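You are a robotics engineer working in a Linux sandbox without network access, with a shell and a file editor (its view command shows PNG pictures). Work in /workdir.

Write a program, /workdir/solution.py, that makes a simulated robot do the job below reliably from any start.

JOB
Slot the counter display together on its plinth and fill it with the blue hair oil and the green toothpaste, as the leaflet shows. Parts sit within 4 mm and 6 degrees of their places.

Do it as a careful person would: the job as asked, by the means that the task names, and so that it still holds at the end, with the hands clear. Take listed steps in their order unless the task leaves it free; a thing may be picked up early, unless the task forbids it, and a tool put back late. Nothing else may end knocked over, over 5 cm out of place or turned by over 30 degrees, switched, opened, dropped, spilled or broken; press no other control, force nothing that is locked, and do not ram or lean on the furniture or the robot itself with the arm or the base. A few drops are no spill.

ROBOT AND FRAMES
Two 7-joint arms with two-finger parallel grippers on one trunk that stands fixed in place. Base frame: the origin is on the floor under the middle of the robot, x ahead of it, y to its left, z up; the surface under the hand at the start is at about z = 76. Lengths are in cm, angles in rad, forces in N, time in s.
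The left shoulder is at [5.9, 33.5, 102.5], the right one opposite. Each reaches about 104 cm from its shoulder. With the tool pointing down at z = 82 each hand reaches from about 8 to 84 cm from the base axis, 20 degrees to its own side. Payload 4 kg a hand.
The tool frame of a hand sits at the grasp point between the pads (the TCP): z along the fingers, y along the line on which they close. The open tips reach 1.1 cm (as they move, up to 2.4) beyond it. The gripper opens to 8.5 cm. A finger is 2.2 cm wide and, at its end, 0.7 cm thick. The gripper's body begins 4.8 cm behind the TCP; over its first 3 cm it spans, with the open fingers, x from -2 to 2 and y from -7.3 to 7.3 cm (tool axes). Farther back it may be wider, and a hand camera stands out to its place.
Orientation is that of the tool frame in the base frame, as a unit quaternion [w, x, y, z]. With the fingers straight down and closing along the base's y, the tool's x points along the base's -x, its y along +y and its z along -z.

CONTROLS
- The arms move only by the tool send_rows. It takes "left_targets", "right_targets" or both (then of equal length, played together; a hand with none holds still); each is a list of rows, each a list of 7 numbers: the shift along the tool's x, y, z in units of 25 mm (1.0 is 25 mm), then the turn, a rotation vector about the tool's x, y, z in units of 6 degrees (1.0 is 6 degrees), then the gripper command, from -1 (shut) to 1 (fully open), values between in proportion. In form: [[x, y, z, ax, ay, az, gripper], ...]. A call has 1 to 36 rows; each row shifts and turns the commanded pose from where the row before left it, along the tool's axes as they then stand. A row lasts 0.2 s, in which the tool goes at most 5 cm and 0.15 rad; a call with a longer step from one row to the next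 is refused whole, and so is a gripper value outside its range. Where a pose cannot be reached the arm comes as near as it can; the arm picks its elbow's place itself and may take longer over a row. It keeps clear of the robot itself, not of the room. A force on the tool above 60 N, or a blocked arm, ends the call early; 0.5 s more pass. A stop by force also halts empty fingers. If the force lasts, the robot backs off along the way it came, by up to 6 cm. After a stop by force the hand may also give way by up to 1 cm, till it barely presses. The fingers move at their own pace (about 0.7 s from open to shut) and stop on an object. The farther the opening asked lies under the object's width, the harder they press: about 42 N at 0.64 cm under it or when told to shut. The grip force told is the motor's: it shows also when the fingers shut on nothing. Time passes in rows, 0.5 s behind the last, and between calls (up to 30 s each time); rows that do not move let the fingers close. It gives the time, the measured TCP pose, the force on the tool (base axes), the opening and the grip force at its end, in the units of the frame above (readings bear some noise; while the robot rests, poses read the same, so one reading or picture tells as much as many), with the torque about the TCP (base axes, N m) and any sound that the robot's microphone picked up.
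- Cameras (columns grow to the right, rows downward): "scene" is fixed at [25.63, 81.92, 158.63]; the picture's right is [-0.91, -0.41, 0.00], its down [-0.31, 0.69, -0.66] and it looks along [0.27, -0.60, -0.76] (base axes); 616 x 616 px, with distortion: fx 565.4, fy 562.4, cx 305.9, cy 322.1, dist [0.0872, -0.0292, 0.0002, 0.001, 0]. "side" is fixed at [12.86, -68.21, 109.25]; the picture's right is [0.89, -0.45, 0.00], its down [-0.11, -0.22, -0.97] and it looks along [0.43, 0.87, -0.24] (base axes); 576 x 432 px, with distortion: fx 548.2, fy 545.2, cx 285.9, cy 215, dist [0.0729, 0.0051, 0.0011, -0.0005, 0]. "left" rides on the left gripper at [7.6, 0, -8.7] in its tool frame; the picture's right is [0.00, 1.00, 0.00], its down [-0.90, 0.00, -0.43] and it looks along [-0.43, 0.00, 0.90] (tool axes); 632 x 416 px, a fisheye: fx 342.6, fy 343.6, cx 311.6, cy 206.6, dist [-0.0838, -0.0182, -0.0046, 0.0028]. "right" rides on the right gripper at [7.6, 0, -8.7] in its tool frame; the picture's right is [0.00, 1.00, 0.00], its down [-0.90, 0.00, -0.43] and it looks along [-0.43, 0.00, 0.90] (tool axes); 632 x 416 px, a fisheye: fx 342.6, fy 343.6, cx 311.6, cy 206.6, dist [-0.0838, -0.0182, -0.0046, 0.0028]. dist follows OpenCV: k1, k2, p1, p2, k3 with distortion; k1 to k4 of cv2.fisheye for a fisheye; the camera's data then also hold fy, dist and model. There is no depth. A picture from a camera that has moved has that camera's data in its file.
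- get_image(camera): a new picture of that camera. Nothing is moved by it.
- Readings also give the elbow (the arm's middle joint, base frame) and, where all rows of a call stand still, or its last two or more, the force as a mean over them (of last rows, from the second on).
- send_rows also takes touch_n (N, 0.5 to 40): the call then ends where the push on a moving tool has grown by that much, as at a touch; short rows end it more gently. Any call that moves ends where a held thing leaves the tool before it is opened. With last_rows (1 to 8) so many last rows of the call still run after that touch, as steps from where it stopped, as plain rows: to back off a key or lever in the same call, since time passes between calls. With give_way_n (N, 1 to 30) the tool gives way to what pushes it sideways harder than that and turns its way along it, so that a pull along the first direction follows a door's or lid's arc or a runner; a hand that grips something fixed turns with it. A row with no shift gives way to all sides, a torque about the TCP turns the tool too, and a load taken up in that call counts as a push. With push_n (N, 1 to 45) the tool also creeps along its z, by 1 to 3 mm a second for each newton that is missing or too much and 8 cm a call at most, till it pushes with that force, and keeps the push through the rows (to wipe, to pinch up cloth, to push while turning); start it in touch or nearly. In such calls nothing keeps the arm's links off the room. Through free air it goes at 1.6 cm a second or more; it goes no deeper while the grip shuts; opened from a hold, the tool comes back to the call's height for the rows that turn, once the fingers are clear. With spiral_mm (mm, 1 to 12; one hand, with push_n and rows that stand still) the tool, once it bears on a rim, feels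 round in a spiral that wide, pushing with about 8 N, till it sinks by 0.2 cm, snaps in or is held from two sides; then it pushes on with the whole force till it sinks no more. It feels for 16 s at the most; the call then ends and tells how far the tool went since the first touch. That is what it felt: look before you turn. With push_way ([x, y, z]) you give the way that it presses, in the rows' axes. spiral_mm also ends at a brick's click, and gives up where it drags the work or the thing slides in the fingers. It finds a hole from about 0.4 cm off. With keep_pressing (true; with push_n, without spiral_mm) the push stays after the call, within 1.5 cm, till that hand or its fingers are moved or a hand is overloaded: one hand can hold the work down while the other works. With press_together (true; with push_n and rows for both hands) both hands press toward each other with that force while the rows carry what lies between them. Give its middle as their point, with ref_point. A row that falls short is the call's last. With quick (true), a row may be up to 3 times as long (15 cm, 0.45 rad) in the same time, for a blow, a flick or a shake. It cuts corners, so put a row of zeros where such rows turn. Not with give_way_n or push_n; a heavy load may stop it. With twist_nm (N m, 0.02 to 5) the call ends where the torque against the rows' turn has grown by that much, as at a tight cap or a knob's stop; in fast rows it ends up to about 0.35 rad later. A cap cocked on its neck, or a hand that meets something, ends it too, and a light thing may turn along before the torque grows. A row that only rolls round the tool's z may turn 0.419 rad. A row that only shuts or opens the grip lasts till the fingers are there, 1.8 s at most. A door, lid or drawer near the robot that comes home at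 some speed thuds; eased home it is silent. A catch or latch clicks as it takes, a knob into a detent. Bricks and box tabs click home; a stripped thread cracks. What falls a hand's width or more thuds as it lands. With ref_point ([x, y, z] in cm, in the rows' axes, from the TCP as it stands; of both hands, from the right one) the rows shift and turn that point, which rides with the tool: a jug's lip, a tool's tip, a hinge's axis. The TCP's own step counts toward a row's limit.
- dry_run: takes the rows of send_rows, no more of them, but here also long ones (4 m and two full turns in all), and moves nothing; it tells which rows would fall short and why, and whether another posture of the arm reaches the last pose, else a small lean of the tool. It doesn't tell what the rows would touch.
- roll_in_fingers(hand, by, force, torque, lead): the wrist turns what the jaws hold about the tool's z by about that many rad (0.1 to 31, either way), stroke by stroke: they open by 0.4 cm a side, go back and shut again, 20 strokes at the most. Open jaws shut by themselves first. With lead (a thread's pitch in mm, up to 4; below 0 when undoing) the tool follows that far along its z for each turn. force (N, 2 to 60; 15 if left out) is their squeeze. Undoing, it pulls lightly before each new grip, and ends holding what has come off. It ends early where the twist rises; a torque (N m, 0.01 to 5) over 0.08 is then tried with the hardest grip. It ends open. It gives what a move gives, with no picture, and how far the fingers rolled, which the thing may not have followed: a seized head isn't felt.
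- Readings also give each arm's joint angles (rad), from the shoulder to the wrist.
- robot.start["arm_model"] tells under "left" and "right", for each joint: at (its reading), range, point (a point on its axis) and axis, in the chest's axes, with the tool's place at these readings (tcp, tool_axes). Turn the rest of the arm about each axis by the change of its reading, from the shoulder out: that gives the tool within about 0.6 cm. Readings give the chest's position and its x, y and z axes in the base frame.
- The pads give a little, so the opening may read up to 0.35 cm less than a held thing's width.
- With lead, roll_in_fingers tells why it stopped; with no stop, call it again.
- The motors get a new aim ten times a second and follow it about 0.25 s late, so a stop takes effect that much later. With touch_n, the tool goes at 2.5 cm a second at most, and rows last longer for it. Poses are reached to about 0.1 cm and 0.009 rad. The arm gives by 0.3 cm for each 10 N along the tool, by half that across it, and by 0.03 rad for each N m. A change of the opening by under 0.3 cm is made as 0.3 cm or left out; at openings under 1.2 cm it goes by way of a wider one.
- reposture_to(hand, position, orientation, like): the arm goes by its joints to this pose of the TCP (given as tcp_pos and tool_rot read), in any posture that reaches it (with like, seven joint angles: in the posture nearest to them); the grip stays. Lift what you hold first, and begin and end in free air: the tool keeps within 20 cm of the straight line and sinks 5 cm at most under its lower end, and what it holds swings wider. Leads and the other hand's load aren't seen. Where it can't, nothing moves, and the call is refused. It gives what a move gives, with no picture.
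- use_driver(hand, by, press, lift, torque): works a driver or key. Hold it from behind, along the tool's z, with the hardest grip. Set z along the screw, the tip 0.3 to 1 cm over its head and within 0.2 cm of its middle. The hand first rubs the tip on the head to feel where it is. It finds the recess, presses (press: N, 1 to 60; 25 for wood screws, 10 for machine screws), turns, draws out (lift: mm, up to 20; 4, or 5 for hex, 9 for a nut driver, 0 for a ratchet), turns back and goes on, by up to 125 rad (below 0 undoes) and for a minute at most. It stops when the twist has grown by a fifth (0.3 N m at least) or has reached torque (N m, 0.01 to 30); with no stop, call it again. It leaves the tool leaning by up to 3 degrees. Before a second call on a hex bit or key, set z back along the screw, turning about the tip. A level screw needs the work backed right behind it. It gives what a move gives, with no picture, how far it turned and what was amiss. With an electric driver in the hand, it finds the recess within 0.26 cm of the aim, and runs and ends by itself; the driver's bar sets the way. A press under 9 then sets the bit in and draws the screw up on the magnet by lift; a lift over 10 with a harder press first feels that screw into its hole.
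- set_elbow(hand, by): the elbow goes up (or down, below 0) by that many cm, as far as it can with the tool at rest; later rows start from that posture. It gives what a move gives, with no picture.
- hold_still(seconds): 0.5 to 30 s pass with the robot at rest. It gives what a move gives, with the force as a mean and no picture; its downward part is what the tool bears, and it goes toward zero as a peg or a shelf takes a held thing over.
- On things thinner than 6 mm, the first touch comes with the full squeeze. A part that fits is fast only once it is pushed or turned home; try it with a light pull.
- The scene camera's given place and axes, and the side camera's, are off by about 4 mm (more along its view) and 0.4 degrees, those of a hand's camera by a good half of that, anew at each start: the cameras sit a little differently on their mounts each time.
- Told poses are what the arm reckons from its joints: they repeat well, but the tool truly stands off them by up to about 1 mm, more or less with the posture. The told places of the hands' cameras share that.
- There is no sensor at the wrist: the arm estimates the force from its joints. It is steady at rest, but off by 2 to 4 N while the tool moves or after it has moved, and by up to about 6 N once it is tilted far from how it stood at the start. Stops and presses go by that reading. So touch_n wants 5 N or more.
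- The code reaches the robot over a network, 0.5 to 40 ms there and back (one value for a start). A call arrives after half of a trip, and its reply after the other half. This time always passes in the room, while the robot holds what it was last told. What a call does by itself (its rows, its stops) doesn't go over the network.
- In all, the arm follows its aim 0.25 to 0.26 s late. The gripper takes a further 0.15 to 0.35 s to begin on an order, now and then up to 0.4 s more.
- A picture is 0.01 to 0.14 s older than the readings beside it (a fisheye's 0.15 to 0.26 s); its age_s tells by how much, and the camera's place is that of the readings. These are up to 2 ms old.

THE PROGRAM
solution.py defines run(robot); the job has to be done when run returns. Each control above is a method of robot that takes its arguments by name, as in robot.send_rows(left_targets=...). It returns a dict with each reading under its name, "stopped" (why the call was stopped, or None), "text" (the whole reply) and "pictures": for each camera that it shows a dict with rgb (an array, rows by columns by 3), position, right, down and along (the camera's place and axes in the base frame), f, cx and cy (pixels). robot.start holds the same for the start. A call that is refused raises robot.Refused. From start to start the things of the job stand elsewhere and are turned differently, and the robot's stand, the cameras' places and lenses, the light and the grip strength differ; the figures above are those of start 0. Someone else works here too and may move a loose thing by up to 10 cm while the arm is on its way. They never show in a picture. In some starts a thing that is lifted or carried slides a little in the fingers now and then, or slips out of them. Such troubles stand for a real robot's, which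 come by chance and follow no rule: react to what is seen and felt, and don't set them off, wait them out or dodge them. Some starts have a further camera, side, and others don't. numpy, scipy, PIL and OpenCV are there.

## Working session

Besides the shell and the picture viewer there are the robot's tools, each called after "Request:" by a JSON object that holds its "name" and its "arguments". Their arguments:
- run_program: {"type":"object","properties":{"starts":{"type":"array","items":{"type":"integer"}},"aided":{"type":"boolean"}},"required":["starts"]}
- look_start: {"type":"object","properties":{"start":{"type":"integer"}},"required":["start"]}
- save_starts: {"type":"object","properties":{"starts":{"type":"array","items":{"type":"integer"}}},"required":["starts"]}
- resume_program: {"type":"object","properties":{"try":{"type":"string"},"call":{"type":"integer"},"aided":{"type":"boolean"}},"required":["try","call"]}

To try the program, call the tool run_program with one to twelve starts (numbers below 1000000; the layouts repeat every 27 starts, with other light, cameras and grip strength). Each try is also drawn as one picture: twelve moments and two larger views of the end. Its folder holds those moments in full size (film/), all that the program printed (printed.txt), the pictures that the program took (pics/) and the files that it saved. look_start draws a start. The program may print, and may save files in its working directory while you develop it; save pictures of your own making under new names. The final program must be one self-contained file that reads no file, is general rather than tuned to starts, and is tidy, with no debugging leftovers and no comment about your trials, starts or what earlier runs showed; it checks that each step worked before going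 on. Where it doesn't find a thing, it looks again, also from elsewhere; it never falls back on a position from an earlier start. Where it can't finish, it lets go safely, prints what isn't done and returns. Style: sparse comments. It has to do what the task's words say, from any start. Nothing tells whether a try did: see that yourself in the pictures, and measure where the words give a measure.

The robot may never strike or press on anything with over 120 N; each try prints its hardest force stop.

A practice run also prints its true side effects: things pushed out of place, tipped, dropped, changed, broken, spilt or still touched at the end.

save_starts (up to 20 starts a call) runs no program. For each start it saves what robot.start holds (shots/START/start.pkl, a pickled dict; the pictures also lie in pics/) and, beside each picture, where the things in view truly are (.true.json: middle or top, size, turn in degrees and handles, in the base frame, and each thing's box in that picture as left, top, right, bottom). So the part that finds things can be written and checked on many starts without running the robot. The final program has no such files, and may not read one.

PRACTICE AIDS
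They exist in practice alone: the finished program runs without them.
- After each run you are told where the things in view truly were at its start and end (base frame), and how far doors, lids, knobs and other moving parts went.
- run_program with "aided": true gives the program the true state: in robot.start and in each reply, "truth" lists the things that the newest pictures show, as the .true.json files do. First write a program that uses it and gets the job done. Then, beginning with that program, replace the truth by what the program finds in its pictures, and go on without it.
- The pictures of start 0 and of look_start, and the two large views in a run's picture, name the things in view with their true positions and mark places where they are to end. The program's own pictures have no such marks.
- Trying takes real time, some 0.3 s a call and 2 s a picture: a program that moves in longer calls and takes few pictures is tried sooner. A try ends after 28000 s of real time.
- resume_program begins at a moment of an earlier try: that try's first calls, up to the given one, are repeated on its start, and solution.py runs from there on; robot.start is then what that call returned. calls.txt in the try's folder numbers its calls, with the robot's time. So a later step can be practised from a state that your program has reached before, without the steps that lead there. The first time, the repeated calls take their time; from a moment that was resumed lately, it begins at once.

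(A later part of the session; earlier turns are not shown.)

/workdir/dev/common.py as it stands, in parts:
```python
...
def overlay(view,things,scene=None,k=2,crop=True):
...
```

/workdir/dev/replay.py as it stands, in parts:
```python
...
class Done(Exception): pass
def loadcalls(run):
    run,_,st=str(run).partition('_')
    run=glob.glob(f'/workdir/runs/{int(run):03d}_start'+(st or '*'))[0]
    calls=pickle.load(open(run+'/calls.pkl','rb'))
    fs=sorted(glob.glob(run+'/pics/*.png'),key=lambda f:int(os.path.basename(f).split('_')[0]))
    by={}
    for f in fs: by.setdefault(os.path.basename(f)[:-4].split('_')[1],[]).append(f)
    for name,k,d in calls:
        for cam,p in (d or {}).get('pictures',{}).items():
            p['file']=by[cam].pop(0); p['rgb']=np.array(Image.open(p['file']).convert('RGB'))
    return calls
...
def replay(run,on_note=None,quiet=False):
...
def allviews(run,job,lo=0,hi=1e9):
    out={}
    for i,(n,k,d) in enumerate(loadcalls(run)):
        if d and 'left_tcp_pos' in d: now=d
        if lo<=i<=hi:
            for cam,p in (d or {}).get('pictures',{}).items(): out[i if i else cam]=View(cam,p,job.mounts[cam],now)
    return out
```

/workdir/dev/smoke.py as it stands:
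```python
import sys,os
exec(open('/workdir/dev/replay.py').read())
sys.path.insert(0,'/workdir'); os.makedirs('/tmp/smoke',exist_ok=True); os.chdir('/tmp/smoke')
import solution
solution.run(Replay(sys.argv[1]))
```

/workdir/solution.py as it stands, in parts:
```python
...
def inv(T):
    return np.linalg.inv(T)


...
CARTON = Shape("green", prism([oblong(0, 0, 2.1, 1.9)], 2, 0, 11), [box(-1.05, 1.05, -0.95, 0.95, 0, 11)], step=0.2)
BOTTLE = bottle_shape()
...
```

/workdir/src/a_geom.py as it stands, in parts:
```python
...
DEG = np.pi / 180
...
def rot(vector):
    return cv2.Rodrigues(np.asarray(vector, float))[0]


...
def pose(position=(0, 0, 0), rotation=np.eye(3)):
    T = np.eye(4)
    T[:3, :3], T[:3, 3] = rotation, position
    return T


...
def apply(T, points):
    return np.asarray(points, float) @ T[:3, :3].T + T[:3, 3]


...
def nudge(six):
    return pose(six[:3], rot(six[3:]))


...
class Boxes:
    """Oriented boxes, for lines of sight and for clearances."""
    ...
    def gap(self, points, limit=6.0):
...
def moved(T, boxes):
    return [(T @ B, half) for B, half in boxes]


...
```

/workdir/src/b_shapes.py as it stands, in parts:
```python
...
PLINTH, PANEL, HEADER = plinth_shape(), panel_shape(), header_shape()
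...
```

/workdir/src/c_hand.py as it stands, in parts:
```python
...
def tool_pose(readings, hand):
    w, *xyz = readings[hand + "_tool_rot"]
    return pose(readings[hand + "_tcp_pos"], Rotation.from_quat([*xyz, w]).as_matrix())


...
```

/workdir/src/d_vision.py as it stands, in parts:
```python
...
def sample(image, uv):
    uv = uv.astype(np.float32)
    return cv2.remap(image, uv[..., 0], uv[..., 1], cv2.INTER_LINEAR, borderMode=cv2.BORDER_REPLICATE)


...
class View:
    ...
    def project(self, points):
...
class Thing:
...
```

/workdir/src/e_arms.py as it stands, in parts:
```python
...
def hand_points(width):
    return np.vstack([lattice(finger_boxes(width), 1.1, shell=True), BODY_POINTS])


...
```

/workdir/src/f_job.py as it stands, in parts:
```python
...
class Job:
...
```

```bash
cd /workdir && echo S0; grep -n "plan hair" runs/009_start0/log.txt | cut -c1-20; sed -n '/plan hair/,$p' runs/009_start0/log.txt | head -n 16 | cut -c1-270; echo S3; sed -n '/plan side/,$p' runs/009_start3/log.txt | cut -c1-250; echo S2; sed -n '/plan red/,$p' runs/009_start2/log.txt | cut -c1-250
```

```text
S0
132:[327 t484 p61] p
[327 t484 p61] plan hair oil bottle left 2 .39 [[.14 -.00 .00] 1.57] 22.69 99.31 
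[332 t495 p62] refit goods 6 <-.17 -.12 .05|-0.1 0.0 0.1> .69 291.90 
[332 t495 p62] refit hair oil bottle 1 <.00 -.04 .01|-0.2 -0.1 -0.0> .72 54.19 
[336 t500 p62] before grip | T 62.2 -2.2 81.8 y-101 t0 d[-.11 .14 .19] -0.0
[338 t503 p62] gripped 1.48 42.10 | T 62.2 -2.2 81.9 y-101 t1 d[-.11 .14 .09] -0.0
[343 t511 p63] inspect <-.26 -.03 .14|0.0 -0.3 0.2> .80 908.79 load <.01 .04 -.00|0.3 -1.4 -0.1> .83 61.34 [.79 .78 .82] [[<.03 .02 .01|-0.0 0.0 -0.0> .90]] | T 54.7 12.6 89.1 y-19 t1 d[-.16 .05 .22] 0.4
[346 t513 p64] inspect <-.02 -.01 .01|-0.0 -0.0 -0.1> .81 883.72 load <-.01 .06 -.00|-0.1 -1.2 0.0> .75 61.94 [.65 .59 .75] [[<.01 .01 .01|-0.1 0.1 0.1> .86]] | T 54.4 12.6 87.5 y-19 t1 d[-.10 .18 .17] 0.5
[348 t515 p64] entry <-.02 -.03 3.87|-0.1 -0.1 0.1> [-.40 1.30 .60] | T 54.4 12.4 87.1 y-19 t2 d[-.16 .22 .18] 0.5
[349 t517 p64] down touch@8 3.65 [-.10 1.80 1.20] | T 54.4 12.4 86.9 y-19 t2 d[-.09 .21 .16] 0.5
[353 t520 p65] inspect <.01 -.02 .02|-0.0 -0.1 -0.1> .76 876.75 load <-.00 .03 -.00|-0.1 -0.2 0.0> .72 63.61 [.65 .57 .74] [[<.01 .00 .00|-0.0 0.0 0.0> .76]] | T 54.3 12.4 87.6 y-19 t2 d[-.11 .21 .10] 0.4
[358 t525 p65] entry <.00 .06 3.86|0.2 -0.1 0.1> [1.10 1.20 -1.10] | T 54.4 12.4 87.1 y-19 t2 d[-.12 .24 .19] 0.4
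[359 t527 p65] down touch@7 3.65 [1.70 1.60 1.20] | T 54.4 12.4 86.9 y-19 t2 d[-.11 .24 .18] 0.5
[363 t530 p66] inspect <.04 -.00 -.00|-0.0 -0.0 -0.0> .76 887.81 load <-.02 -.03 -.01|0.0 -0.1 0.0> .71 61.79 [.67 .62 .74] [[<.01 .00 .00|-0.0 0.0 0.0> .78]] | T 54.4 12.4 87.6 y-19 t3 d[-.06 .18 .13] -0.1
[364 t531 p66] entry <.03 .01 3.89|-0.1 -0.2 -0.4> [1.90 .10 -.50] | T 54.4 12.4 87.1 y-19 t3 d[-.08 .21 .22] -0.1
[365 t533 p66] down touch@7 3.66 [.90 .40 1.40] | T 54.4 12.4 86.9 y-19 t3 d[-.07 .21 .19] -0.1
[369 t536 p67] inspect <-.01 .02 -.01|0.0 -0.0 -0.0> .75 875.19 load <.01 -.01 -.00|-0.0 0.1 0.0> .74 61.82 [.69 .64 .76] [[<.01 -.01 -.00|-0.0 0.0 0.1> .74]] | T 54.3 12.3 87.6 y-19 t3 d[-.08 .26 .12] 0.3
S3
[47 t75 p10] plan side panel left 1 1.87 [[.42 -.00 .00] 1.57] 321.65 45.53 
[52 t100 p11] refit side panels 3 <.11 -.10 .07|0.0 -0.0 -0.3> .96 193.37 
[52 t100 p11] refit side panel 1 <.01 -.01 .01|-0.1 -0.1 -0.1> .97 116.06 
[56 t105 p11] before grip | T 46.7 42.0 84.8 y-106 t0 d[-.10 .08 .07] -0.4
[58 t107 p11] gripped .61 41.50 | T 46.7 42.0 84.9 y-107 t0 d[-.10 .08 -.03] 0.6
[68 t131 p13] inspect <-.06 -.07 .02|-0.0 0.2 -0.3> .85 233.96 load <-.22 .06 .16|-0.2 -1.9 0.4> .84 253.69 [.81 .78 .82] [] | T 49.6 9.6 88.8 y-83 t2 d[-.04 -.00 .05] -0.5
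[72 t134 p15] inspect <.04 .02 .05|-0.1 0.1 0.4> .83 228.41 load <-.04 -.02 .15|0.1 0.0 -0.3> .88 243.66 [.80 .77 .82] [] | T 49.4 9.5 87.1 y-83 t0 d[.00 .06 -.07] -0.4
[73 t135 p15] entry <-.00 .01 1.95|0.0 0.0 -0.1> [-.30 -.70 .00] | T 49.4 9.5 86.9 y-83 t0 d[-.02 .02 -.09] -0.3
[74 t138 p15] down None -.02 [-.70 .40 .80] | T 49.4 9.5 84.9 y-83 t0 d[.03 .07 -.06] -0.3
[77 t139 p17] inspect <-.02 .00 .01|-0.0 0.1 -0.0> .81 212.04 load <.08 .01 .03|0.1 0.1 0.1> .81 184.23 [.74 .72 .78] [] | T 49.4 9.5 84.9 y-83 t0 d[-.03 .08 -.11] -0.4
[77 t139 p17] seated? .07 .21 
[79 t143 p17] released | T 49.4 9.5 84.9 y-83 t0 d[-.03 .08 -.11] -0.4
[84 t152 p17] plan side panel left -1 1.81 [[.42 -.00 .00] 1.57] 311.57 14.70 
[89 t165 p18] refit side panels 2 <.59 -.15 .01|0.0 0.0 -1.6> .35 113.94 
[89 t165 p18] END real 220.40 cpu 28.54
S2
[146 t246 p28] plan red shelf right 0 .12 [[.00 -.00 .00] .00] 106.40 152.37 
[150 t253 p29] refit shelves 2 <.00 -.01 -.02|-0.0 -0.0 -0.0> .84 340.46 
[150 t253 p29] refit red shelf 1 <.00 -.00 -.00|-0.3 -0.0 -0.0> .84 340.51 
[154 t258 p29] before grip | T 41.4 -21.5 77.8 y-87 t0 d[.03 -.02 .08] 0.0
[156 t261 p29] gripped 1.18 22.20 | T 41.4 -21.5 77.8 y-87 t0 d[.03 -.02 .08] 0.0
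[159 t266 p29] STOPPED send_rows stopped in row 14 (right hand): the held thing left the tool; the commanded pose is now the measured one
[159 t266 p29] travel right [43.83 11.20 86.76] stopped in row 14 (right hand): the held thing left the tool; the commanded pose is now the measured one 
[159 t266 p29] END real 339.06 cpu 31.01
```

View /workdir/runs/009_start1/film.png

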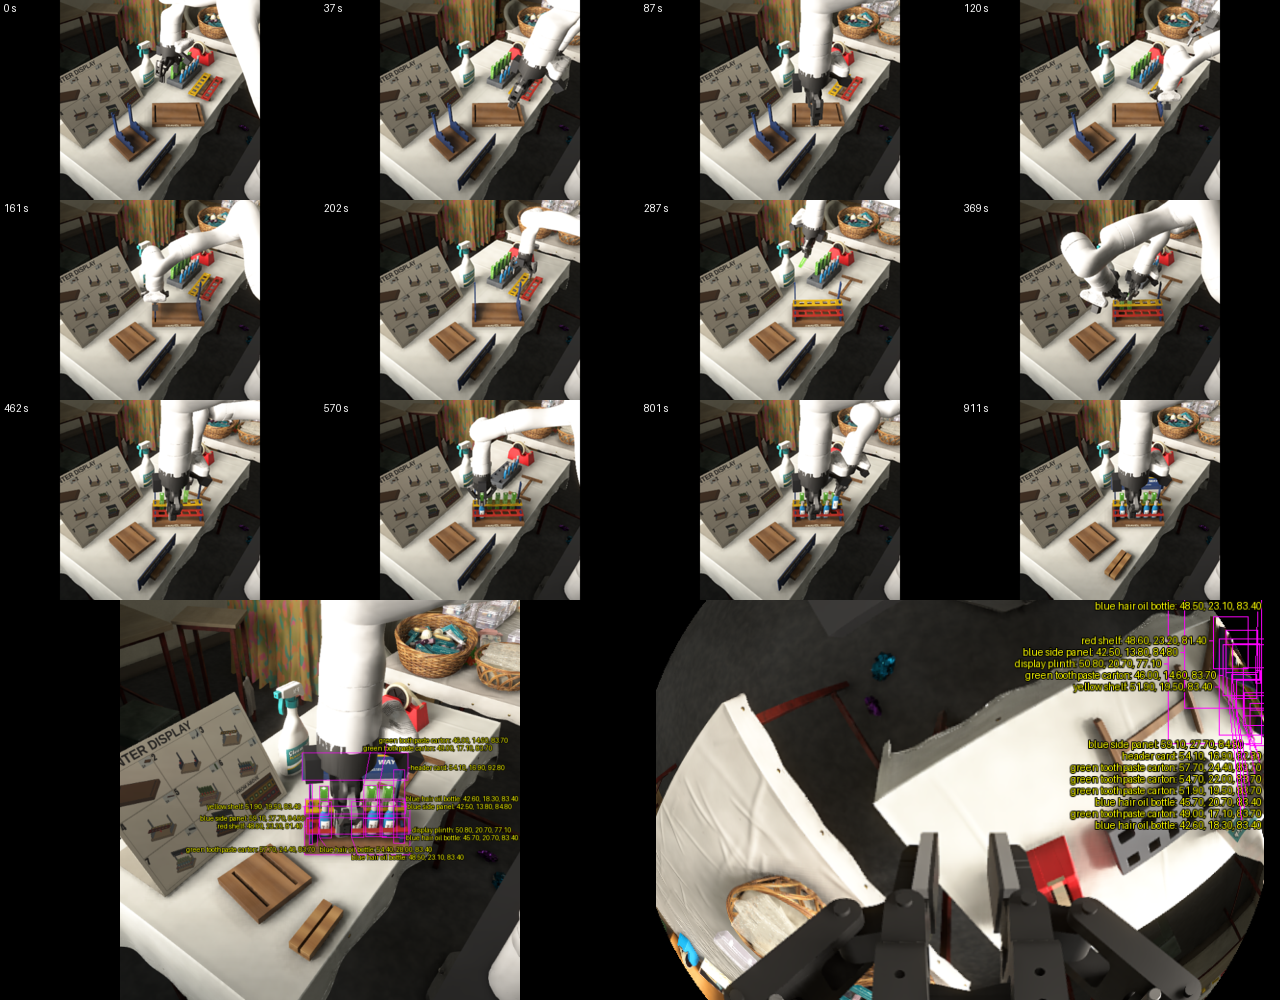

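```bash
cd /workdir && cat >> dev/common.py <<'E'
def row(ims,f='/tmp/o.png'):
    h=max(i.shape[0] for i in ims)
    Image.fromarray(np.hstack([np.pad(i,((0,h-i.shape[0]),(0,4),(0,0))) for i in ims])).save(f)
E
cat > /tmp/r1.py <<'E'
exec(open('/workdir/dev/replay.py').read())
ims=[]
def on(job,i,a,thing,views):
    if a[0]=='inspect' and i in (343,346): ims.append(overlay(views[0],[thing],job.scene,4))
    if a[0]=='inspect' and i==346: 
        ims.append(overlay(views[0],[job.red],job.scene,2)); raise Done()
job=replay('9_0',on,True)
row(ims)
E
python3 /tmp/r1.py; sed -n '/plan hair/,$p' runs/009_start1/log.txt | grep -E "plan|down|entry" | cut -c1-170; ls runs/009_start2/film
```

```text
-> Done()
[342 t532 p55] plan hair oil bottle left -2 .59 [[.14 -.00 .00] 1.57] 37.39 139.46 
[365 t565 p58] entry <.00 -.00 3.99|-0.1 0.2 0.1> [-.90 -1.10 -.40] | T 54.6 28.2 87.4 y40 t1 d[-.05 .07 .04] 0.1
[366 t569 p58] down None .11 [.10 -1.00 4.00] | T 54.5 28.2 83.5 y40 t1 d[.05 .01 .06] 0.1
[372 t575 p59] plan hair oil bottle left -1 .80 [[.28 -.00 .00] 1.57] 43.25 145.68 
[392 t604 p62] entry <.01 .04 3.95|0.4 -0.1 0.0> [-1.10 -1.20 -.60] | T 51.7 25.8 87.3 y40 t1 d[-.04 -.03 .09] 0.0
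[393 t609 p62] down None .13 [-1.40 -1.00 3.80] | T 51.7 25.7 83.5 y40 t1 d[-.01 .03 .08] 0.0
[401 t617 p63] plan hair oil bottle right 0 1.12 [[.00 .28 -.00] 3.14] 279.44 14.83 
[423 t656 p66] entry <.02 -.00 3.92|-0.0 0.1 0.1> [1.00 -1.60 .80] | T 48.7 23.3 87.1 y-140 t1 d[.01 .08 .18] -0.1
[424 t660 p66] down None .25 [.80 -2.20 5.60] | T 48.7 23.3 83.5 y-140 t1 d[.04 .09 .11] -0.1
[437 t678 p70] entry <.01 .01 3.93|-0.1 -0.0 -0.2> [2.40 -.40 -.70] | T 48.6 23.2 87.3 y-140 t1 d[.03 .06 -.01] -0.4
[438 t683 p70] down None .11 [-.20 -.50 4.10] | T 48.6 23.2 83.5 y-140 t1 d[.02 .04 -.03] -0.4
[445 t690 p72] entry <.04 -.00 3.86|0.0 -0.1 0.1> [1.30 -.30 .30] | T 48.5 23.1 87.2 y-140 t1 d[.10 .17 .03] -0.2
[446 t694 p72] down None .09 [.20 .50 3.60] | T 48.5 23.1 83.5 y-140 t1 d[.14 .15 -.04] -0.2
[455 t708 p73] plan hair oil bottle right 1 .43 [[.00 -.14 .00] .00] 107.27 14.88 
[474 t737 p76] entry <-.05 .01 3.88|0.3 0.0 -0.1> [.60 -.70 .60] | T 45.6 20.7 87.1 y40 t1 d[.06 .09 .17] -0.2
[475 t741 p76] down None .24 [.30 -1.00 4.40] | T 45.6 20.8 83.5 y40 t1 d[.02 .03 .13] -0.2
[489 t760 p80] entry <-.01 -.03 3.95|-0.3 0.0 0.1> [.80 -.40 -1.10] | T 45.7 20.7 87.3 y40 t1 d[-.08 .08 .05] -0.1
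[490 t764 p80] down None .09 [1.70 -.50 3.70] | T 45.7 20.6 83.5 y40 t1 d[-.08 .09 -.01] -0.1
[499 t778 p81] plan hair oil bottle right 2 .33 [[.00 -.14 .00] .00] 103.15 15.89 
[518 t806 p84] entry <.05 .03 3.89|0.0 0.0 -0.1> [1.20 -.20 1.00] | T 42.8 18.4 87.1 y40 t1 d[.03 .02 .20] -0.2
[519 t811 p84] down None .21 [.30 -1.90 5.30] | T 42.8 18.4 83.5 y40 t1 d[-.00 .04 .12] -0.2
[526 t817 p86] entry <.04 .04 3.97|0.1 -0.1 -0.0> [1.10 -1.30 -.20] | T 42.6 18.2 87.3 y40 t4 d[.16 .19 .13] -0.1
[527 t820 p86] down touch@9 3.50 [1.30 -.20 1.10] | T 42.5 18.2 86.9 y40 t5 d[.24 .21 .06] -0.1
[540 t836 p89] entry <.03 -.03 3.85|-0.1 -0.2 -0.1> [.40 -.10 -.30] | T 42.8 18.3 87.1 y40 t1 d[.00 .04 .16] -0.2
[541 t841 p89] down touch@20 .25 [2.30 -.20 3.50] | T 42.7 18.3 83.5 y40 t1 d[.07 .07 .16] 0.3
[549 t852 p90] plan header card left 0 .03 [[.00 -.00 .00] 3.14] 250.23 239.02 
[574 t886 p95] entry <-.01 -.01 4.28|-0.0 -0.1 -0.1> [-.40 -1.00 -.30] | T 54.1 16.9 97.0 y-140 t1 d[.04 -.05 .11] -0.2
[575 t891 p95] down None .11 [-.30 -2.00 4.50] | T 54.1 16.9 92.8 y-140 t1 d[.09 .03 .14] -0.2
00_0s.png
01_33s.png
02_46s.png
03_64s.png
04_74s.png
05_103s.png
06_115s.png
07_145s.png
08_163s.png
09_202s.png
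10_228s.png
11_266s.png
```

View /tmp/o.png

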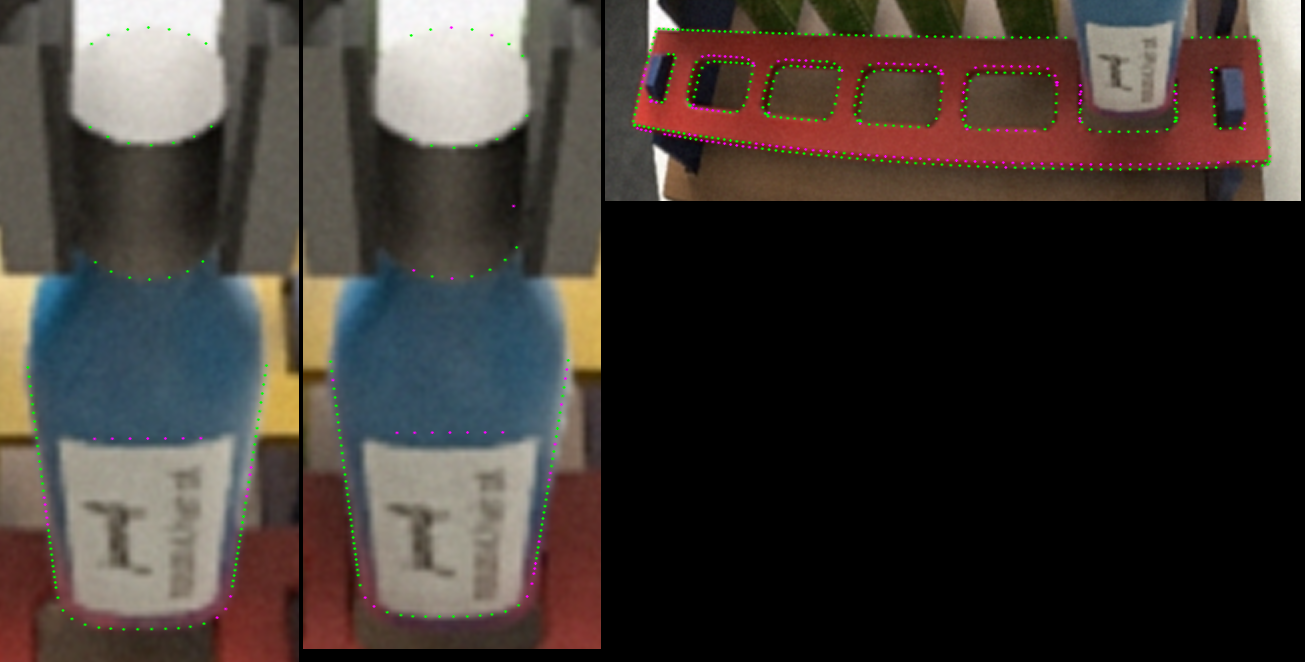

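View /workdir/runs/009_start2/film.png

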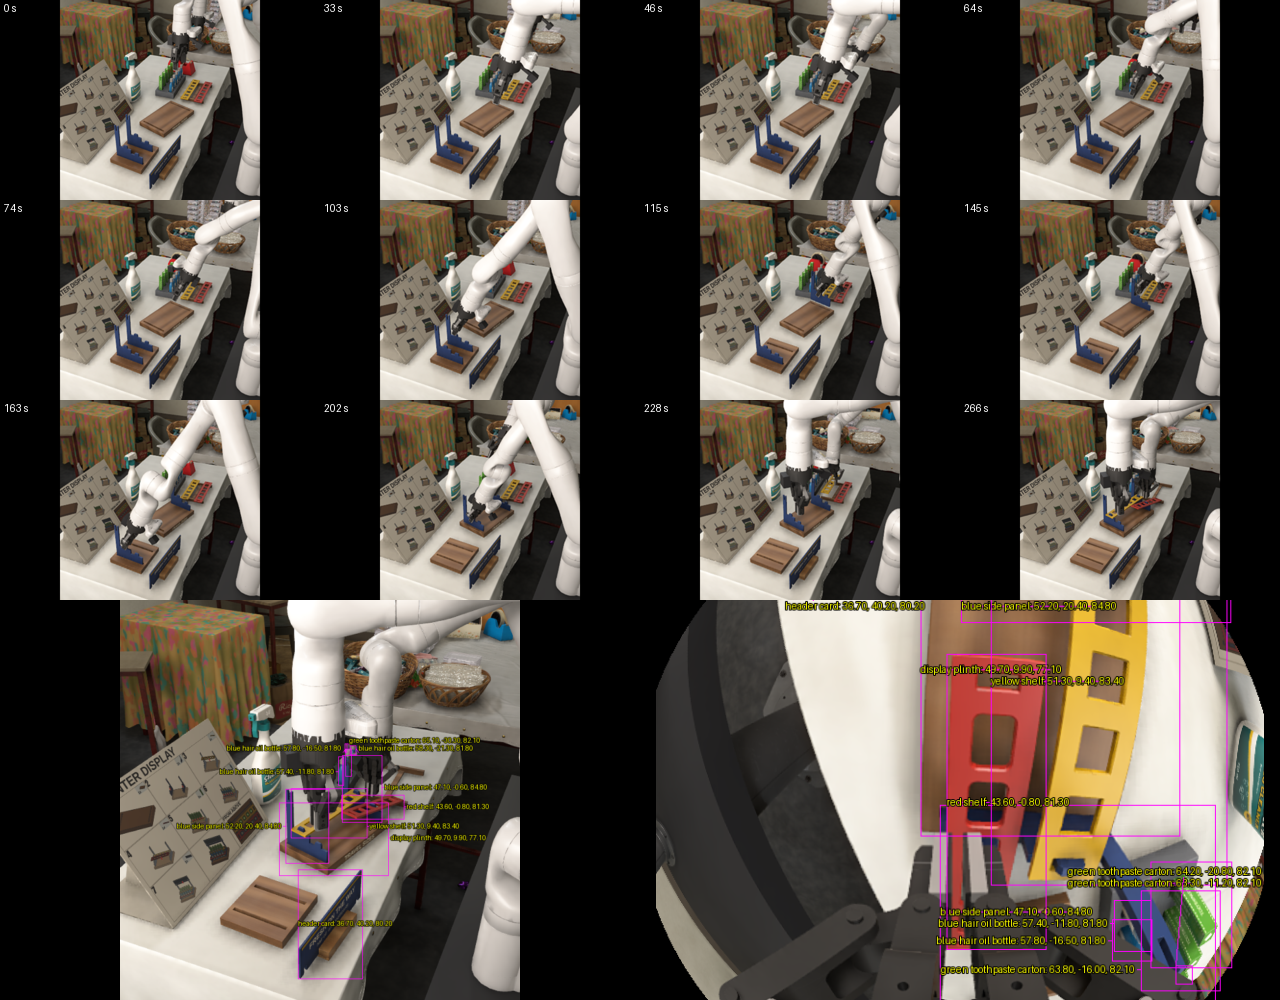

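```bash
cd /workdir && cat > /tmp/r2.py <<'E'
exec(open('/workdir/dev/replay.py').read())
c=loadcalls('9_3'); last=None
for i,(n,k,d) in enumerate(c):
    if d and d.get('truth'):
        tr=d['truth']; tr=tr['things'] if isinstance(tr,dict) else tr
        p=[(t['centre'],t['yaw']) for t in tr if 'panel' in t['name']]
        if p!=last and i>50: print(i,n,d.get('clock'),p,d.get('left_tcp_pos'))
        last=p
print(tr[0]); print([t['name'] for t in tr][-6:])
c=loadcalls('9_2'); print(c[-1][2]['text'][:900])
ims=[]
def on(job,i,a,thing,views):
    if a[0]=='inspect' and thing is job.header and len(ims)<1: ims.extend(np.asarray(v.data['rgb'])[::-1,::-1] for v in views); raise Done()
job=replay('9_1',on,True)
c=loadcalls('9_3'); 
a=[d['pictures'] for n,k,d in c if d and d.get('pictures')]
im=np.vstack([np.hstack(ims[:2]),np.hstack([a[11]['left']['rgb'][::-1,::-1],a[-1]['left']['rgb'][::-1,::-1]])])
Image.fromarray(im).save('/tmp/o.png')
E
python3 /tmp/r2.py
```

```text
57 send_rows 106.1 [([48.9, 49.7, 84.8], -106.0), ([46.7, 42.0, 84.9], -107.0)] [47.1, 41.99, 82.64]
59 send_rows 109.0 [([48.9, 49.7, 84.8], -106.0), ([46.6, 42.0, 88.8], -107.0)] [47.04, 41.93, 86.6]
61 send_rows 116.8 [([48.9, 49.7, 84.8], -106.0), ([47.9, 20.4, 91.6], 27.0)] [49.0, 19.88, 89.69]
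62 send_rows 121.1 [([48.9, 49.7, 84.8], -106.0), ([49.6, 9.6, 88.8], -83.0)] [49.87, 9.57, 86.68]
69 send_rows 132.4 [([48.9, 49.7, 84.8], -106.0), ([49.4, 9.5, 87.1], -83.0)] [49.56, 9.53, 84.95]
73 send_rows 134.7 [([48.9, 49.7, 84.8], -106.0), ([49.4, 9.5, 86.9], -83.0)] [49.54, 9.51, 84.78]
74 send_rows 138.0 [([48.9, 49.7, 84.8], -106.0), ([49.4, 9.5, 84.9], -83.0)] [49.59, 9.56, 82.81]
78 send_rows 140.9 [([48.9, 49.7, 84.8], -106.0), ([49.4, 9.6, 84.9], -83.0)] [49.59, 9.56, 82.83]
79 send_rows 142.8 [([48.9, 49.7, 84.8], -106.0), ([49.4, 9.5, 84.9], -83.0)] [49.54, 9.52, 88.32]
86 send_rows 159.5 [([48.9, 49.7, 84.8], -106.0), ([49.4, 9.5, 84.8], -83.0)] [49.37, 36.84, 91.38]
87 send_rows 163.6 [([48.6, 48.9, 84.8], -106.0), ([49.4, 9.5, 84.8], -83.0)] [49.29, 49.66, 88.14]
{'name': 'display plinth', 'centre': [48.0, 20.2, 77.1], 'size': [25.0, 15.0, 2.2], 'yaw': -83.0, 'tilt': 0, 'foot_top_z': [76.0, 78.2]}
['blue hair oil bottle', 'green toothpaste carton', 'blue hair oil bottle', 'green toothpaste carton', 'blue hair oil bottle', 'green toothpaste carton']
clock: 265.6
left_tcp_pos: [36.06, 47.94, 110.03]
left_tool_rot: [-0.003, -0.391, 0.92, 0.003]
left_force: [1.3, 0.4, -0.7]
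left_wrist_torque: [-0.06, 0.3, -0.09]
left_width: 1.22
left_grasp_force: 0.1
left_joint angles: [-1.086, 0.099, -0.693, 1.604, 0.068, 1.468, 2.728]
left_elbow: [7.1, 36.6, 144.4]
right_tcp_pos: [43.01, 3.83, 89.78]
right_tool_rot: [0.001, 0.764, 0.645, -0.003]
right_force: [-0.9, 0.5, 3.0]
right_wrist_torque: [0.05, -0.24, 0.13]
right_width: 0.46
right_grasp_force: 0.2
right_joint angles: [0.867, 0.637, 0.143, 1.454, -0.096, 1.061, 0.698]
right_elbow: [22.71, -14.21, 136.2]
right joints allow a turn about the tool's z of: [4.363, -3.142]
chest position: [-0.0, 0.02, 102.48]
chest axes: [[1.0, 0.0, 0.0], [0.0, 1.0, 0.0], [0.0, 0.0, 1.0]]
stopped in row 14 (right hand): the held thing left the tool; the commanded pose is now the measured one
-> Done()
```

View /tmp/o.png

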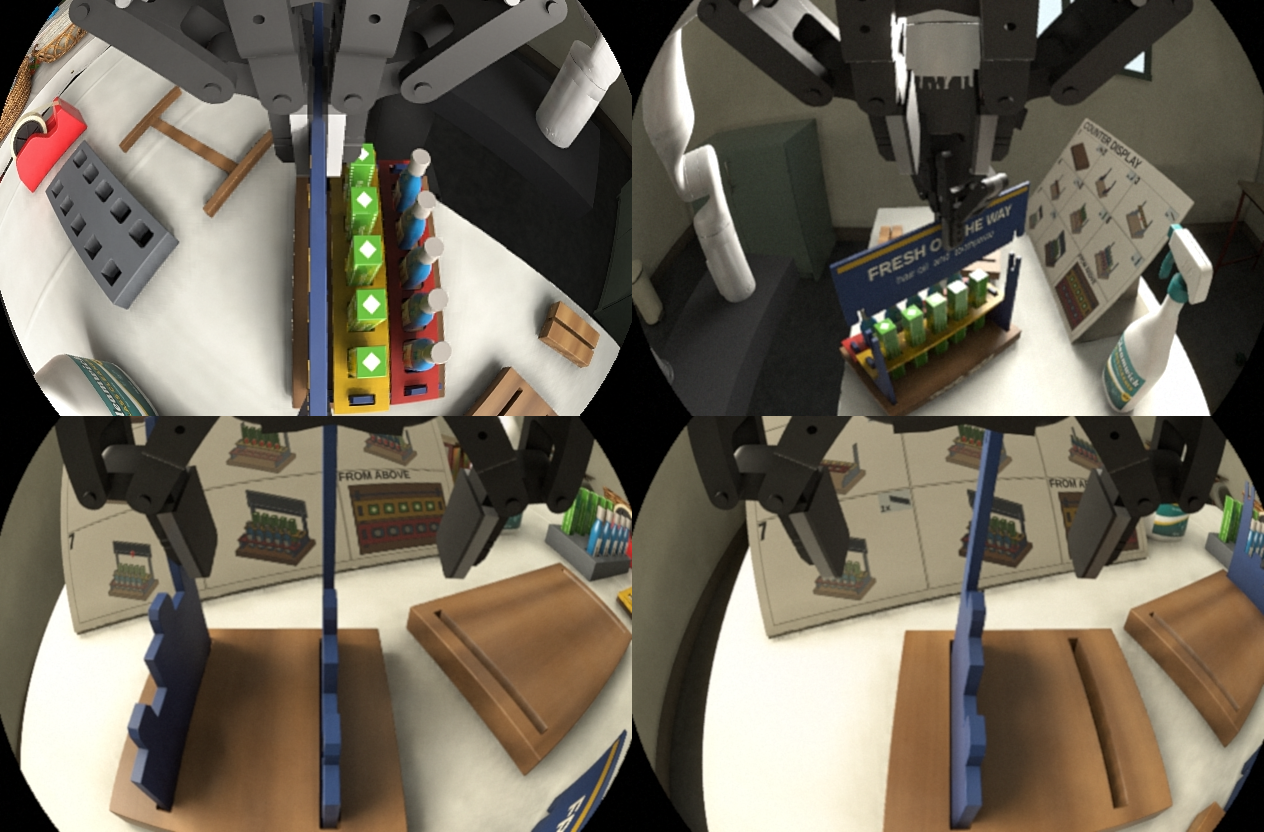

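```bash
cd /workdir && cat > /tmp/r2.py <<'E'
exec(open('/workdir/dev/replay.py').read())
c=loadcalls('9_3')
T=tool_pose(c[86][2],'left'); P=Boxes(moved(pose((48.9,49.7,76.6),rot(-106*DEG*Z)),PANEL.boxes))
out=[]
for r in c[87][1]['left_targets']:
    T=T@nudge(np.r_[np.array(r[:3])*2.5,np.array(r[3:6])*6*DEG]); out.append(round(P.gap(apply(T,hand_points(8.5))),1))
print(out, c[87][2]['left_force'])
job=replay('9_3',None,True)
V=allviews('9_3',job)
print(list(V))
def top(v,z):
    g=np.stack(np.meshgrid(np.arange(62,34,-.05),np.arange(60,32,-.05),indexing='ij'),-1); p=np.dstack([g,np.full(g.shape[:2],z)])
    im=sample(np.asarray(v.data['rgb']),v.project(p)[0]).copy(); im[::40]=0; im[:,::40]=0; return im
row([top(V[52],78.2),top(V[89],78.2)])
E
python3 /tmp/r2.py
```

```text
[6.0, 6.0, 6.0, 6.0, 5.8, 4.5, 3.2, 1.9, 0.7, -0.1, 0.0, -0.0, 1.1, 2.3, 3.5, 4.6, 4.6, 4.4] [0.2, -1.7, 2.3]
-> Trouble('the side panel is not where it was')
['scene', 'right', 'left', 'side', 4, 8, 12, 16, 20, 24, 31, 35, 39, 43, 52, 67, 68, 71, 72, 76, 77, 89]
```

View /tmp/o.png

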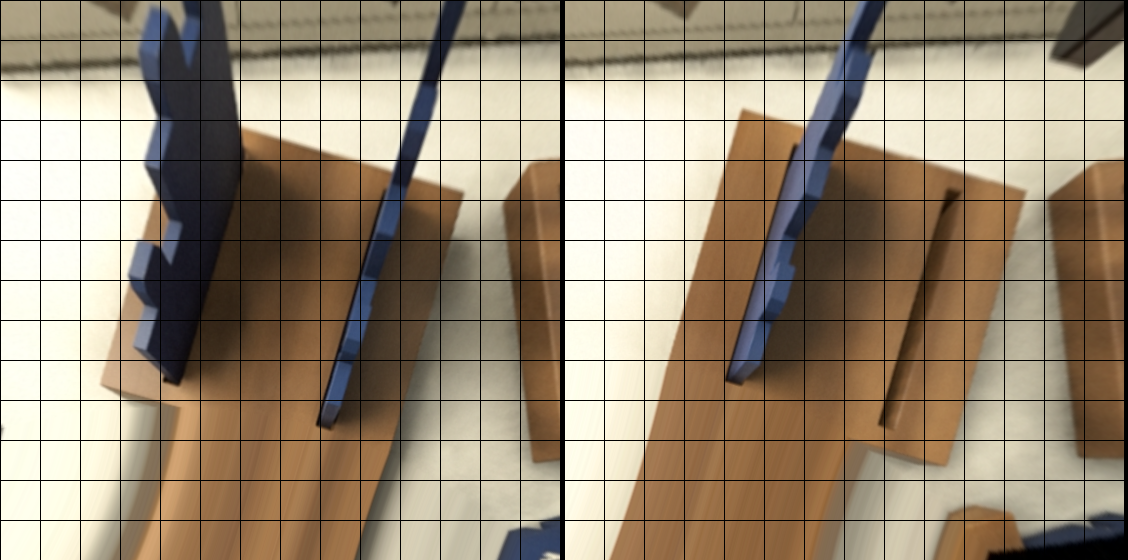

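```bash
cd /workdir
cat > /tmp/r2.py <<'E'
exec(open('/workdir/dev/replay.py').read())
ims=[]
def face(v,t,ax,half):
    eye=apply(inv(t.T),v.T[:3,3]); s=np.sign(eye[ax])
    zz,uu=np.meshgrid(np.arange(11.5,-.5,-.02),np.arange(-1.6,1.6,.02),indexing='ij')
    d=half(uu); p=np.dstack([s*d,s*uu,zz]) if ax==0 else np.dstack([-s*uu,s*d,zz])
    im=sample(np.asarray(v.data['rgb']),v.project(apply(t.T,p))[0]).copy(); im[25::50,:12]=255; im[-10:,[30,80,130]]=255; return im
seen=set()
def on(job,i,a,thing,views):
    if a[0]=='gripped': job.g=dict(job.held)
    if a[0]=='inspect' and thing.shape in (CARTON,BOTTLE) and (thing,len(views)) not in seen:
        seen.add((thing,len(views)))
        for v in views[-1:]:
            eye=apply(inv(thing.T),v.T[:3,3]); ax=int(abs(eye[1])>abs(eye[0]))
            if thing.shape is BOTTLE and ax==1 and len(ims)<8 and len(views)>1: ims.extend(face(w,thing,1,lambda u:.95*np.maximum(1-np.abs(u/1.35)**3.5,0)**(1/3.5)) for w in views)
            if thing.shape is CARTON and len(views)>1 and len(ims)<3: ims.append(face(v,thing,ax,lambda u:u*0+(1.05,.95)[ax])); print(ax)
job=replay('9_1',on,True)
row(ims)
E
python3 /tmp/r2.py
```

```text
1
```

View /tmp/o.png

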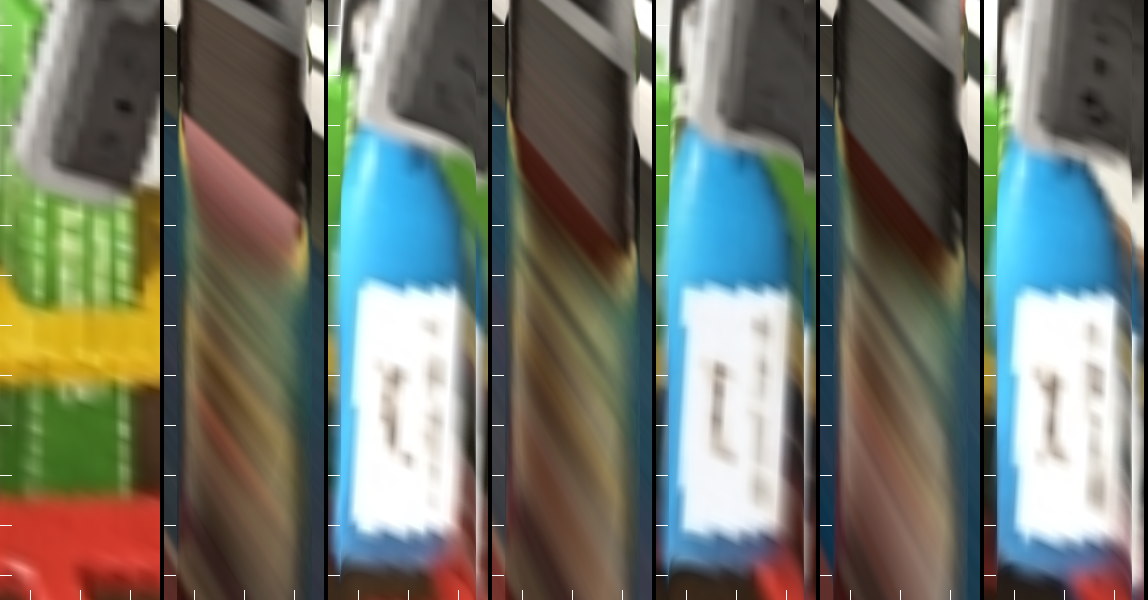

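```bash
cd /workdir && cp -r src /tmp/src_v1 && grep -h gripped runs/009_start[012]/log.txt | awk '{printf "%s/%s  ", $5,$6} END{print ""}'; grep -E "plan|inspect" runs/009_start1/log.txt | sed 's/.*inspect.* load //; s/\[\[<.*|  *T/T/; s/^.*plan/plan/' | sed -n 9,60p | cut -c1-100
```

```text
.61/40.60  .61/41.10  4.41/36.40  1.18/30.80  2.09/8.90  1.86/7.80  1.86/7.70  1.86/11.20  1.86/8.80  1.48/42.10  .61/38.90  .61/38.90  4.41/39.30  1.16/25.50  2.09/10.70  1.88/10.70  1.88/11.40  1.88/11.00  1.88/10.70  1.48/40.00  1.48/39.60  1.48/24.50  1.48/40.10  1.48/26.80  .41/35.60  .61/35.50  .61/36.10  4.41/28.70  1.18/22.20  
plan yellow shelf left 0 1.07 [[.00 -.00 .00] 3.14] 137.77 56.70 
<.02 .08 -.02|-0.0 -0.2 0.1> .63 213.00 [.63 .75 .79] T 50.5 20.9 87.2 y-140 t0 d[.10 .13 .04] 0.1
<.01 -.01 .02|0.1 0.0 -0.0> .64 214.96 [.66 .76 .80] T 51.8 19.4 85.5 y-140 t0 d[.06 .13 .02] 0.1
<-.01 .02 -.02|-0.0 0.1 -0.0> .67 212.00 [.65 .77 .82] T 51.8 19.5 83.4 y-140 t0 d[.04 .08 .12] 0.1
plan red shelf left 0 .24 [[.00 -.00 .00] 3.14] 144.62 51.87 
<-.03 .12 -.00|0.1 0.1 0.0> .86 176.07 [.58 .79 .80] T 47.9 24.3 85.3 y-140 t0 d[.01 .07 .09] -0.1
<.04 -.02 .00|0.0 -0.1 0.0> .84 166.06 [.59 .78 .76] T 48.6 23.3 83.5 y-140 t0 d[.03 .12 .08] -0.1
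<-.02 .03 .02|-0.0 -0.1 0.0> .86 176.06 [.64 .78 .76] T 48.6 23.4 81.5 y-140 t0 d[.04 .09 .03] -0.1
plan toothpaste carton left -2 2.37 [[.28 -.00 .00] 1.57] 36.46 312.95 
<-.08 .07 .02|0.2 -0.0 0.1> .96 89.40 [.92 .89 .95] T 57.6 24.4 91.7 y-140 t1 d[.11 .06 .05] -0.2
<-.01 .03 .04|-0.0 0.2 0.1> .86 87.57 [.94 .93 .92] T 57.6 24.4 89.9 y-140 t1 d[.20 .12 -.01] -0.3
<-.04 -.00 .02|-0.1 -0.4 0.0> .87 53.57 [.89 .90 .84] T 57.7 24.4 83.7 y-140 t0 d[.19 .03 .00] 0.0
plan toothpaste carton right -1 2.75 [[.00 .28 -.00] 3.14] 282.69 9.75 
<-.06 .03 .02|0.3 0.1 0.0> .95 90.00 [.96 .98 .93] T 54.8 22.0 91.8 y-140 t0 d[-.00 .09 -.00] -0.3
<-.06 .01 .01|0.1 0.3 0.1> .96 88.11 [.99 .99 .98] T 54.7 21.9 89.9 y-140 t0 d[.04 .09 -.01] 0.2
<.03 .00 .01|-0.2 0.0 0.1> .61 61.82 [.71 .87 .48] T 54.7 22.0 83.7 y-140 t0 d[.05 .08 .02] 0.1
<.11 -.02 -.08|-0.1 -0.2 -0.0> .72 89.13 [.77 .85 .66] T 54.7 21.9 83.7 y-140 t0 d[-.00 .08 .07] -0.
plan toothpaste carton right 0 2.55 [[.00 .14 -.00] 3.14] 282.35 9.70 
<-.08 -.01 -.01|0.0 0.1 0.0> .86 71.41 [.95 .98 .92] T 51.8 19.5 91.7 y-140 t0 d[.08 .05 .01] -0.2
<.02 .01 .03|-0.1 -0.1 0.1> .83 71.34 [.96 .99 .94] T 51.9 19.5 89.9 y-140 t0 d[.01 .02 .03] -0.2
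<-.03 .01 -.01|0.1 0.3 0.0> .62 45.13 [.73 .88 .51] T 51.9 19.5 83.7 y-140 t0 d[.04 .08 .02] 0.1
plan toothpaste carton right 1 1.89 [[.00 -.00 .00] .00] 102.05 189.52 
<-.01 -.01 .03|0.2 0.2 0.1> .83 58.58 [.94 1.00 .91] T 49.0 17.1 91.8 y-140 t0 d[-.03 .03 -.07] 0.3
<-.03 -.00 .02|0.0 -0.4 0.1> .77 56.44 [.77 .88 .56] T 49.0 17.0 89.9 y-140 t0 d[-.04 .00 -.07] 0.1
<-.03 .03 .02|-0.0 0.1 0.1> .83 56.43 [.85 .91 .69] T 49.0 17.1 90.0 y-140 t0 d[-.16 -.07 -.15] -0.3
<-.00 -.00 .01|-0.0 0.8 -0.0> .78 7.00 [1.00 1.00 1.00] T 49.1 17.1 83.7 y-140 t0 d[-.12 -.00 -.12] 
plan toothpaste carton right 2 1.35 [[.00 -.00 .00] 3.14] 277.97 190.00 
<-.01 .01 .03|0.2 0.5 0.1> .84 58.48 [.95 1.00 .92] T 46.1 14.6 91.9 y40 t1 d[-.08 -.04 -.09] 0.1
<-.01 -.01 .03|-0.0 0.1 0.0> .82 58.55 [.93 .99 .90] T 46.1 14.6 90.0 y40 t1 d[-.08 -.03 -.05] 0.1
<.00 -.00 .01|0.0 0.4 -0.0> .78 7.00 [1.00 1.00 1.00] T 46.1 14.6 83.7 y40 t1 d[-.05 .05 -.07] 0.1
plan hair oil bottle left -2 .59 [[.14 -.00 .00] 1.57] 37.39 139.46 
<-.02 .04 -.01|0.6 -1.2 -0.1> .87 66.44 [.81 .81 .86] T 54.5 28.4 89.5 y40 t1 d[.00 .09 .07] -0.2
<.06 .02 .01|0.1 -0.1 0.0> .94 67.37 [.82 .81 .87] T 54.6 28.3 87.7 y40 t1 d[-.01 -.01 .08] -0.2
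<-.01 -.00 -.02|0.1 1.0 -0.0> .91 25.81 [.79 .80 .85] T 54.5 28.2 83.5 y40 t1 d[.12 -.03 .08] 0.1
plan hair oil bottle left -1 .80 [[.28 -.00 .00] 1.57] 43.25 145.68 
<.01 .03 .01|0.5 -1.4 -0.3> .93 79.50 [.82 .82 .87] T 51.6 25.9 89.5 y40 t1 d[.02 .02 .08] -0.2
<-.01 .03 -.01|-0.2 0.1 0.1> .87 63.38 [.71 .73 .73] T 51.8 25.8 87.7 y40 t1 d[-.01 -.03 .09] -0.1
<.02 .00 .01|0.0 0.3 -0.0> .78 13.59 [.68 .72 .67] T 51.7 25.7 83.5 y40 t1 d[.02 .01 .07] -0.1
plan hair oil bottle right 0 1.12 [[.00 .28 -.00] 3.14] 279.44 14.83 
<-.01 -.02 -.00|-0.1 -1.3 0.1> .78 77.82 [.86 .81 .87] T 48.8 23.4 89.3 y-140 t0 d[.06 .02 .11] 0.0
<.01 .02 .00|-0.3 -0.2 0.2> .82 78.52 [.80 .78 .84] T 48.7 23.4 87.5 y-140 t1 d[.05 .07 .10] -0.6
<.00 -.01 .03|0.4 -1.5 -0.4> .77 56.17 [.80 .83 .79] T 48.7 23.3 83.5 y-140 t1 d[.20 .16 .09] 0.1
<.00 .01 .02|0.1 -1.5 -0.1> .75 73.37 [.54 .59 .47] T 48.4 23.2 87.5 y-140 t3 d[.31 .17 .09] -0.2
<-.16 -.02 .15|-0.4 3.9 0.1> .77 133.46 [.76 .69 .78] T 48.4 23.2 87.5 y-140 t3 d[.06 .00 -.00] -0.3
<-.01 -.00 .01|0.4 -2.0 -0.4> .73 54.45 [.72 .75 .71] T 48.6 23.2 83.5 y-140 t1 d[.21 .13 -.03] -0.2
<.04 .00 .01|-0.4 0.3 0.1> .76 79.76 [.76 .74 .80] T 48.4 23.1 87.7 y-140 t1 d[.09 .17 -.05] -0.2
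<-.02 -.01 -.00|0.4 0.1 -0.4> .69 63.25 [.68 .74 .60] T 48.5 23.1 83.5 y-140 t1 d[.17 .12 -.03] -0.0
plan hair oil bottle right 1 .43 [[.00 -.14 .00] .00] 107.27 14.88 
<-.02 -.02 -.01|0.3 -1.3 -0.1> .73 66.93 [.69 .61 .79] T 45.8 20.8 89.4 y40 t0 d[.01 -.02 .17] -0.1
<.00 .02 -.00|-0.0 -0.0 0.0> .83 66.11 [.84 .88 .80] T 45.7 20.8 87.6 y40 t1 d[-.01 .02 .16] -0.2
<.00 -.01 .02|0.2 -1.5 -0.2> .83 46.01 [.79 .81 .77] T 45.6 20.8 83.5 y40 t1 d[.14 .11 .11] -0.1
<.02 .03 .02|0.0 -1.3 -0.0> .76 61.82 [.61 .70 .43] T 45.5 20.7 87.7 y40 t3 d[.25 .16 .07] -0.1
```

```bash
cd /workdir && ls /tmp/src_v1 && diff -rq src /tmp/src_v1; cat > /tmp/r3.py <<'E'
exec(open('/workdir/dev/replay.py').read())
data=[]
old=Job.inspect
def ins(self,plan,cams):
    first=not hasattr(plan,'seen'); plan.seen=1; G=self.held[plan.hand][1].copy(); n=len(self.vs); 
    old(self,plan,cams)
    if first and plan.thing.shape is BOTTLE:
        v,now=self.vs[n]; data.append((v,tool_pose(now,plan.hand)@G))
ov=Job.view
def view(self,c):
    v=ov(self,c); self.vs=getattr(self,'vs',[])+[(v,self.arms.now)]; return v
Job.view=view; Job.inspect=ins
for r in ('9_0','9_1'): replay(r,None,True)
ims=[]
for v,T in data:
    eye=apply(inv(T),v.T[:3,3]); ax=int(abs(eye[1])>abs(eye[0])); s=np.sign(eye[ax])
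    zz,uu=np.meshgrid(np.arange(9,-2,-.02),np.arange(-1.6,1.6,.02),indexing='ij')
    d=.95*np.maximum(1-np.abs(uu/1.35)**3.5,0)**(1/3.5) if ax else 1.35*np.maximum(1-np.abs(uu/.95)**3.5,0)**(1/3.5)
    p=np.dstack([s*d,s*uu,zz]) if ax==0 else np.dstack([-s*uu,s*d,zz])
    im=sample(np.asarray(v.data['rgb']),v.project(apply(T,p))[0]).copy(); im[::50,:12]=255; im[450,:,0]=255
    t=Thing('b',BOTTLE,T); o=overlay(v,[t],[t],3); ims.append(o); print(eye)
row(ims)
pickle.dump([(v.name,v.data,v.T,T) for v,T in data],open('/tmp/bottles.pkl','wb'))
E
python3 /tmp/r3.py
```

```text
a_geom.py
b_shapes.py
c_hand.py
d_vision.py
e_arms.py
f_job.py
-> Trouble('the hair oil bottle does not go in')
[-0.285 -8.822 19.039]
[-0.028 -8.862 18.74 ]
[  0.001 -10.076  17.452]
[10.424  0.291 17.779]
[-9.33  -0.258 19.002]
[-9.311 -0.288 18.938]
```

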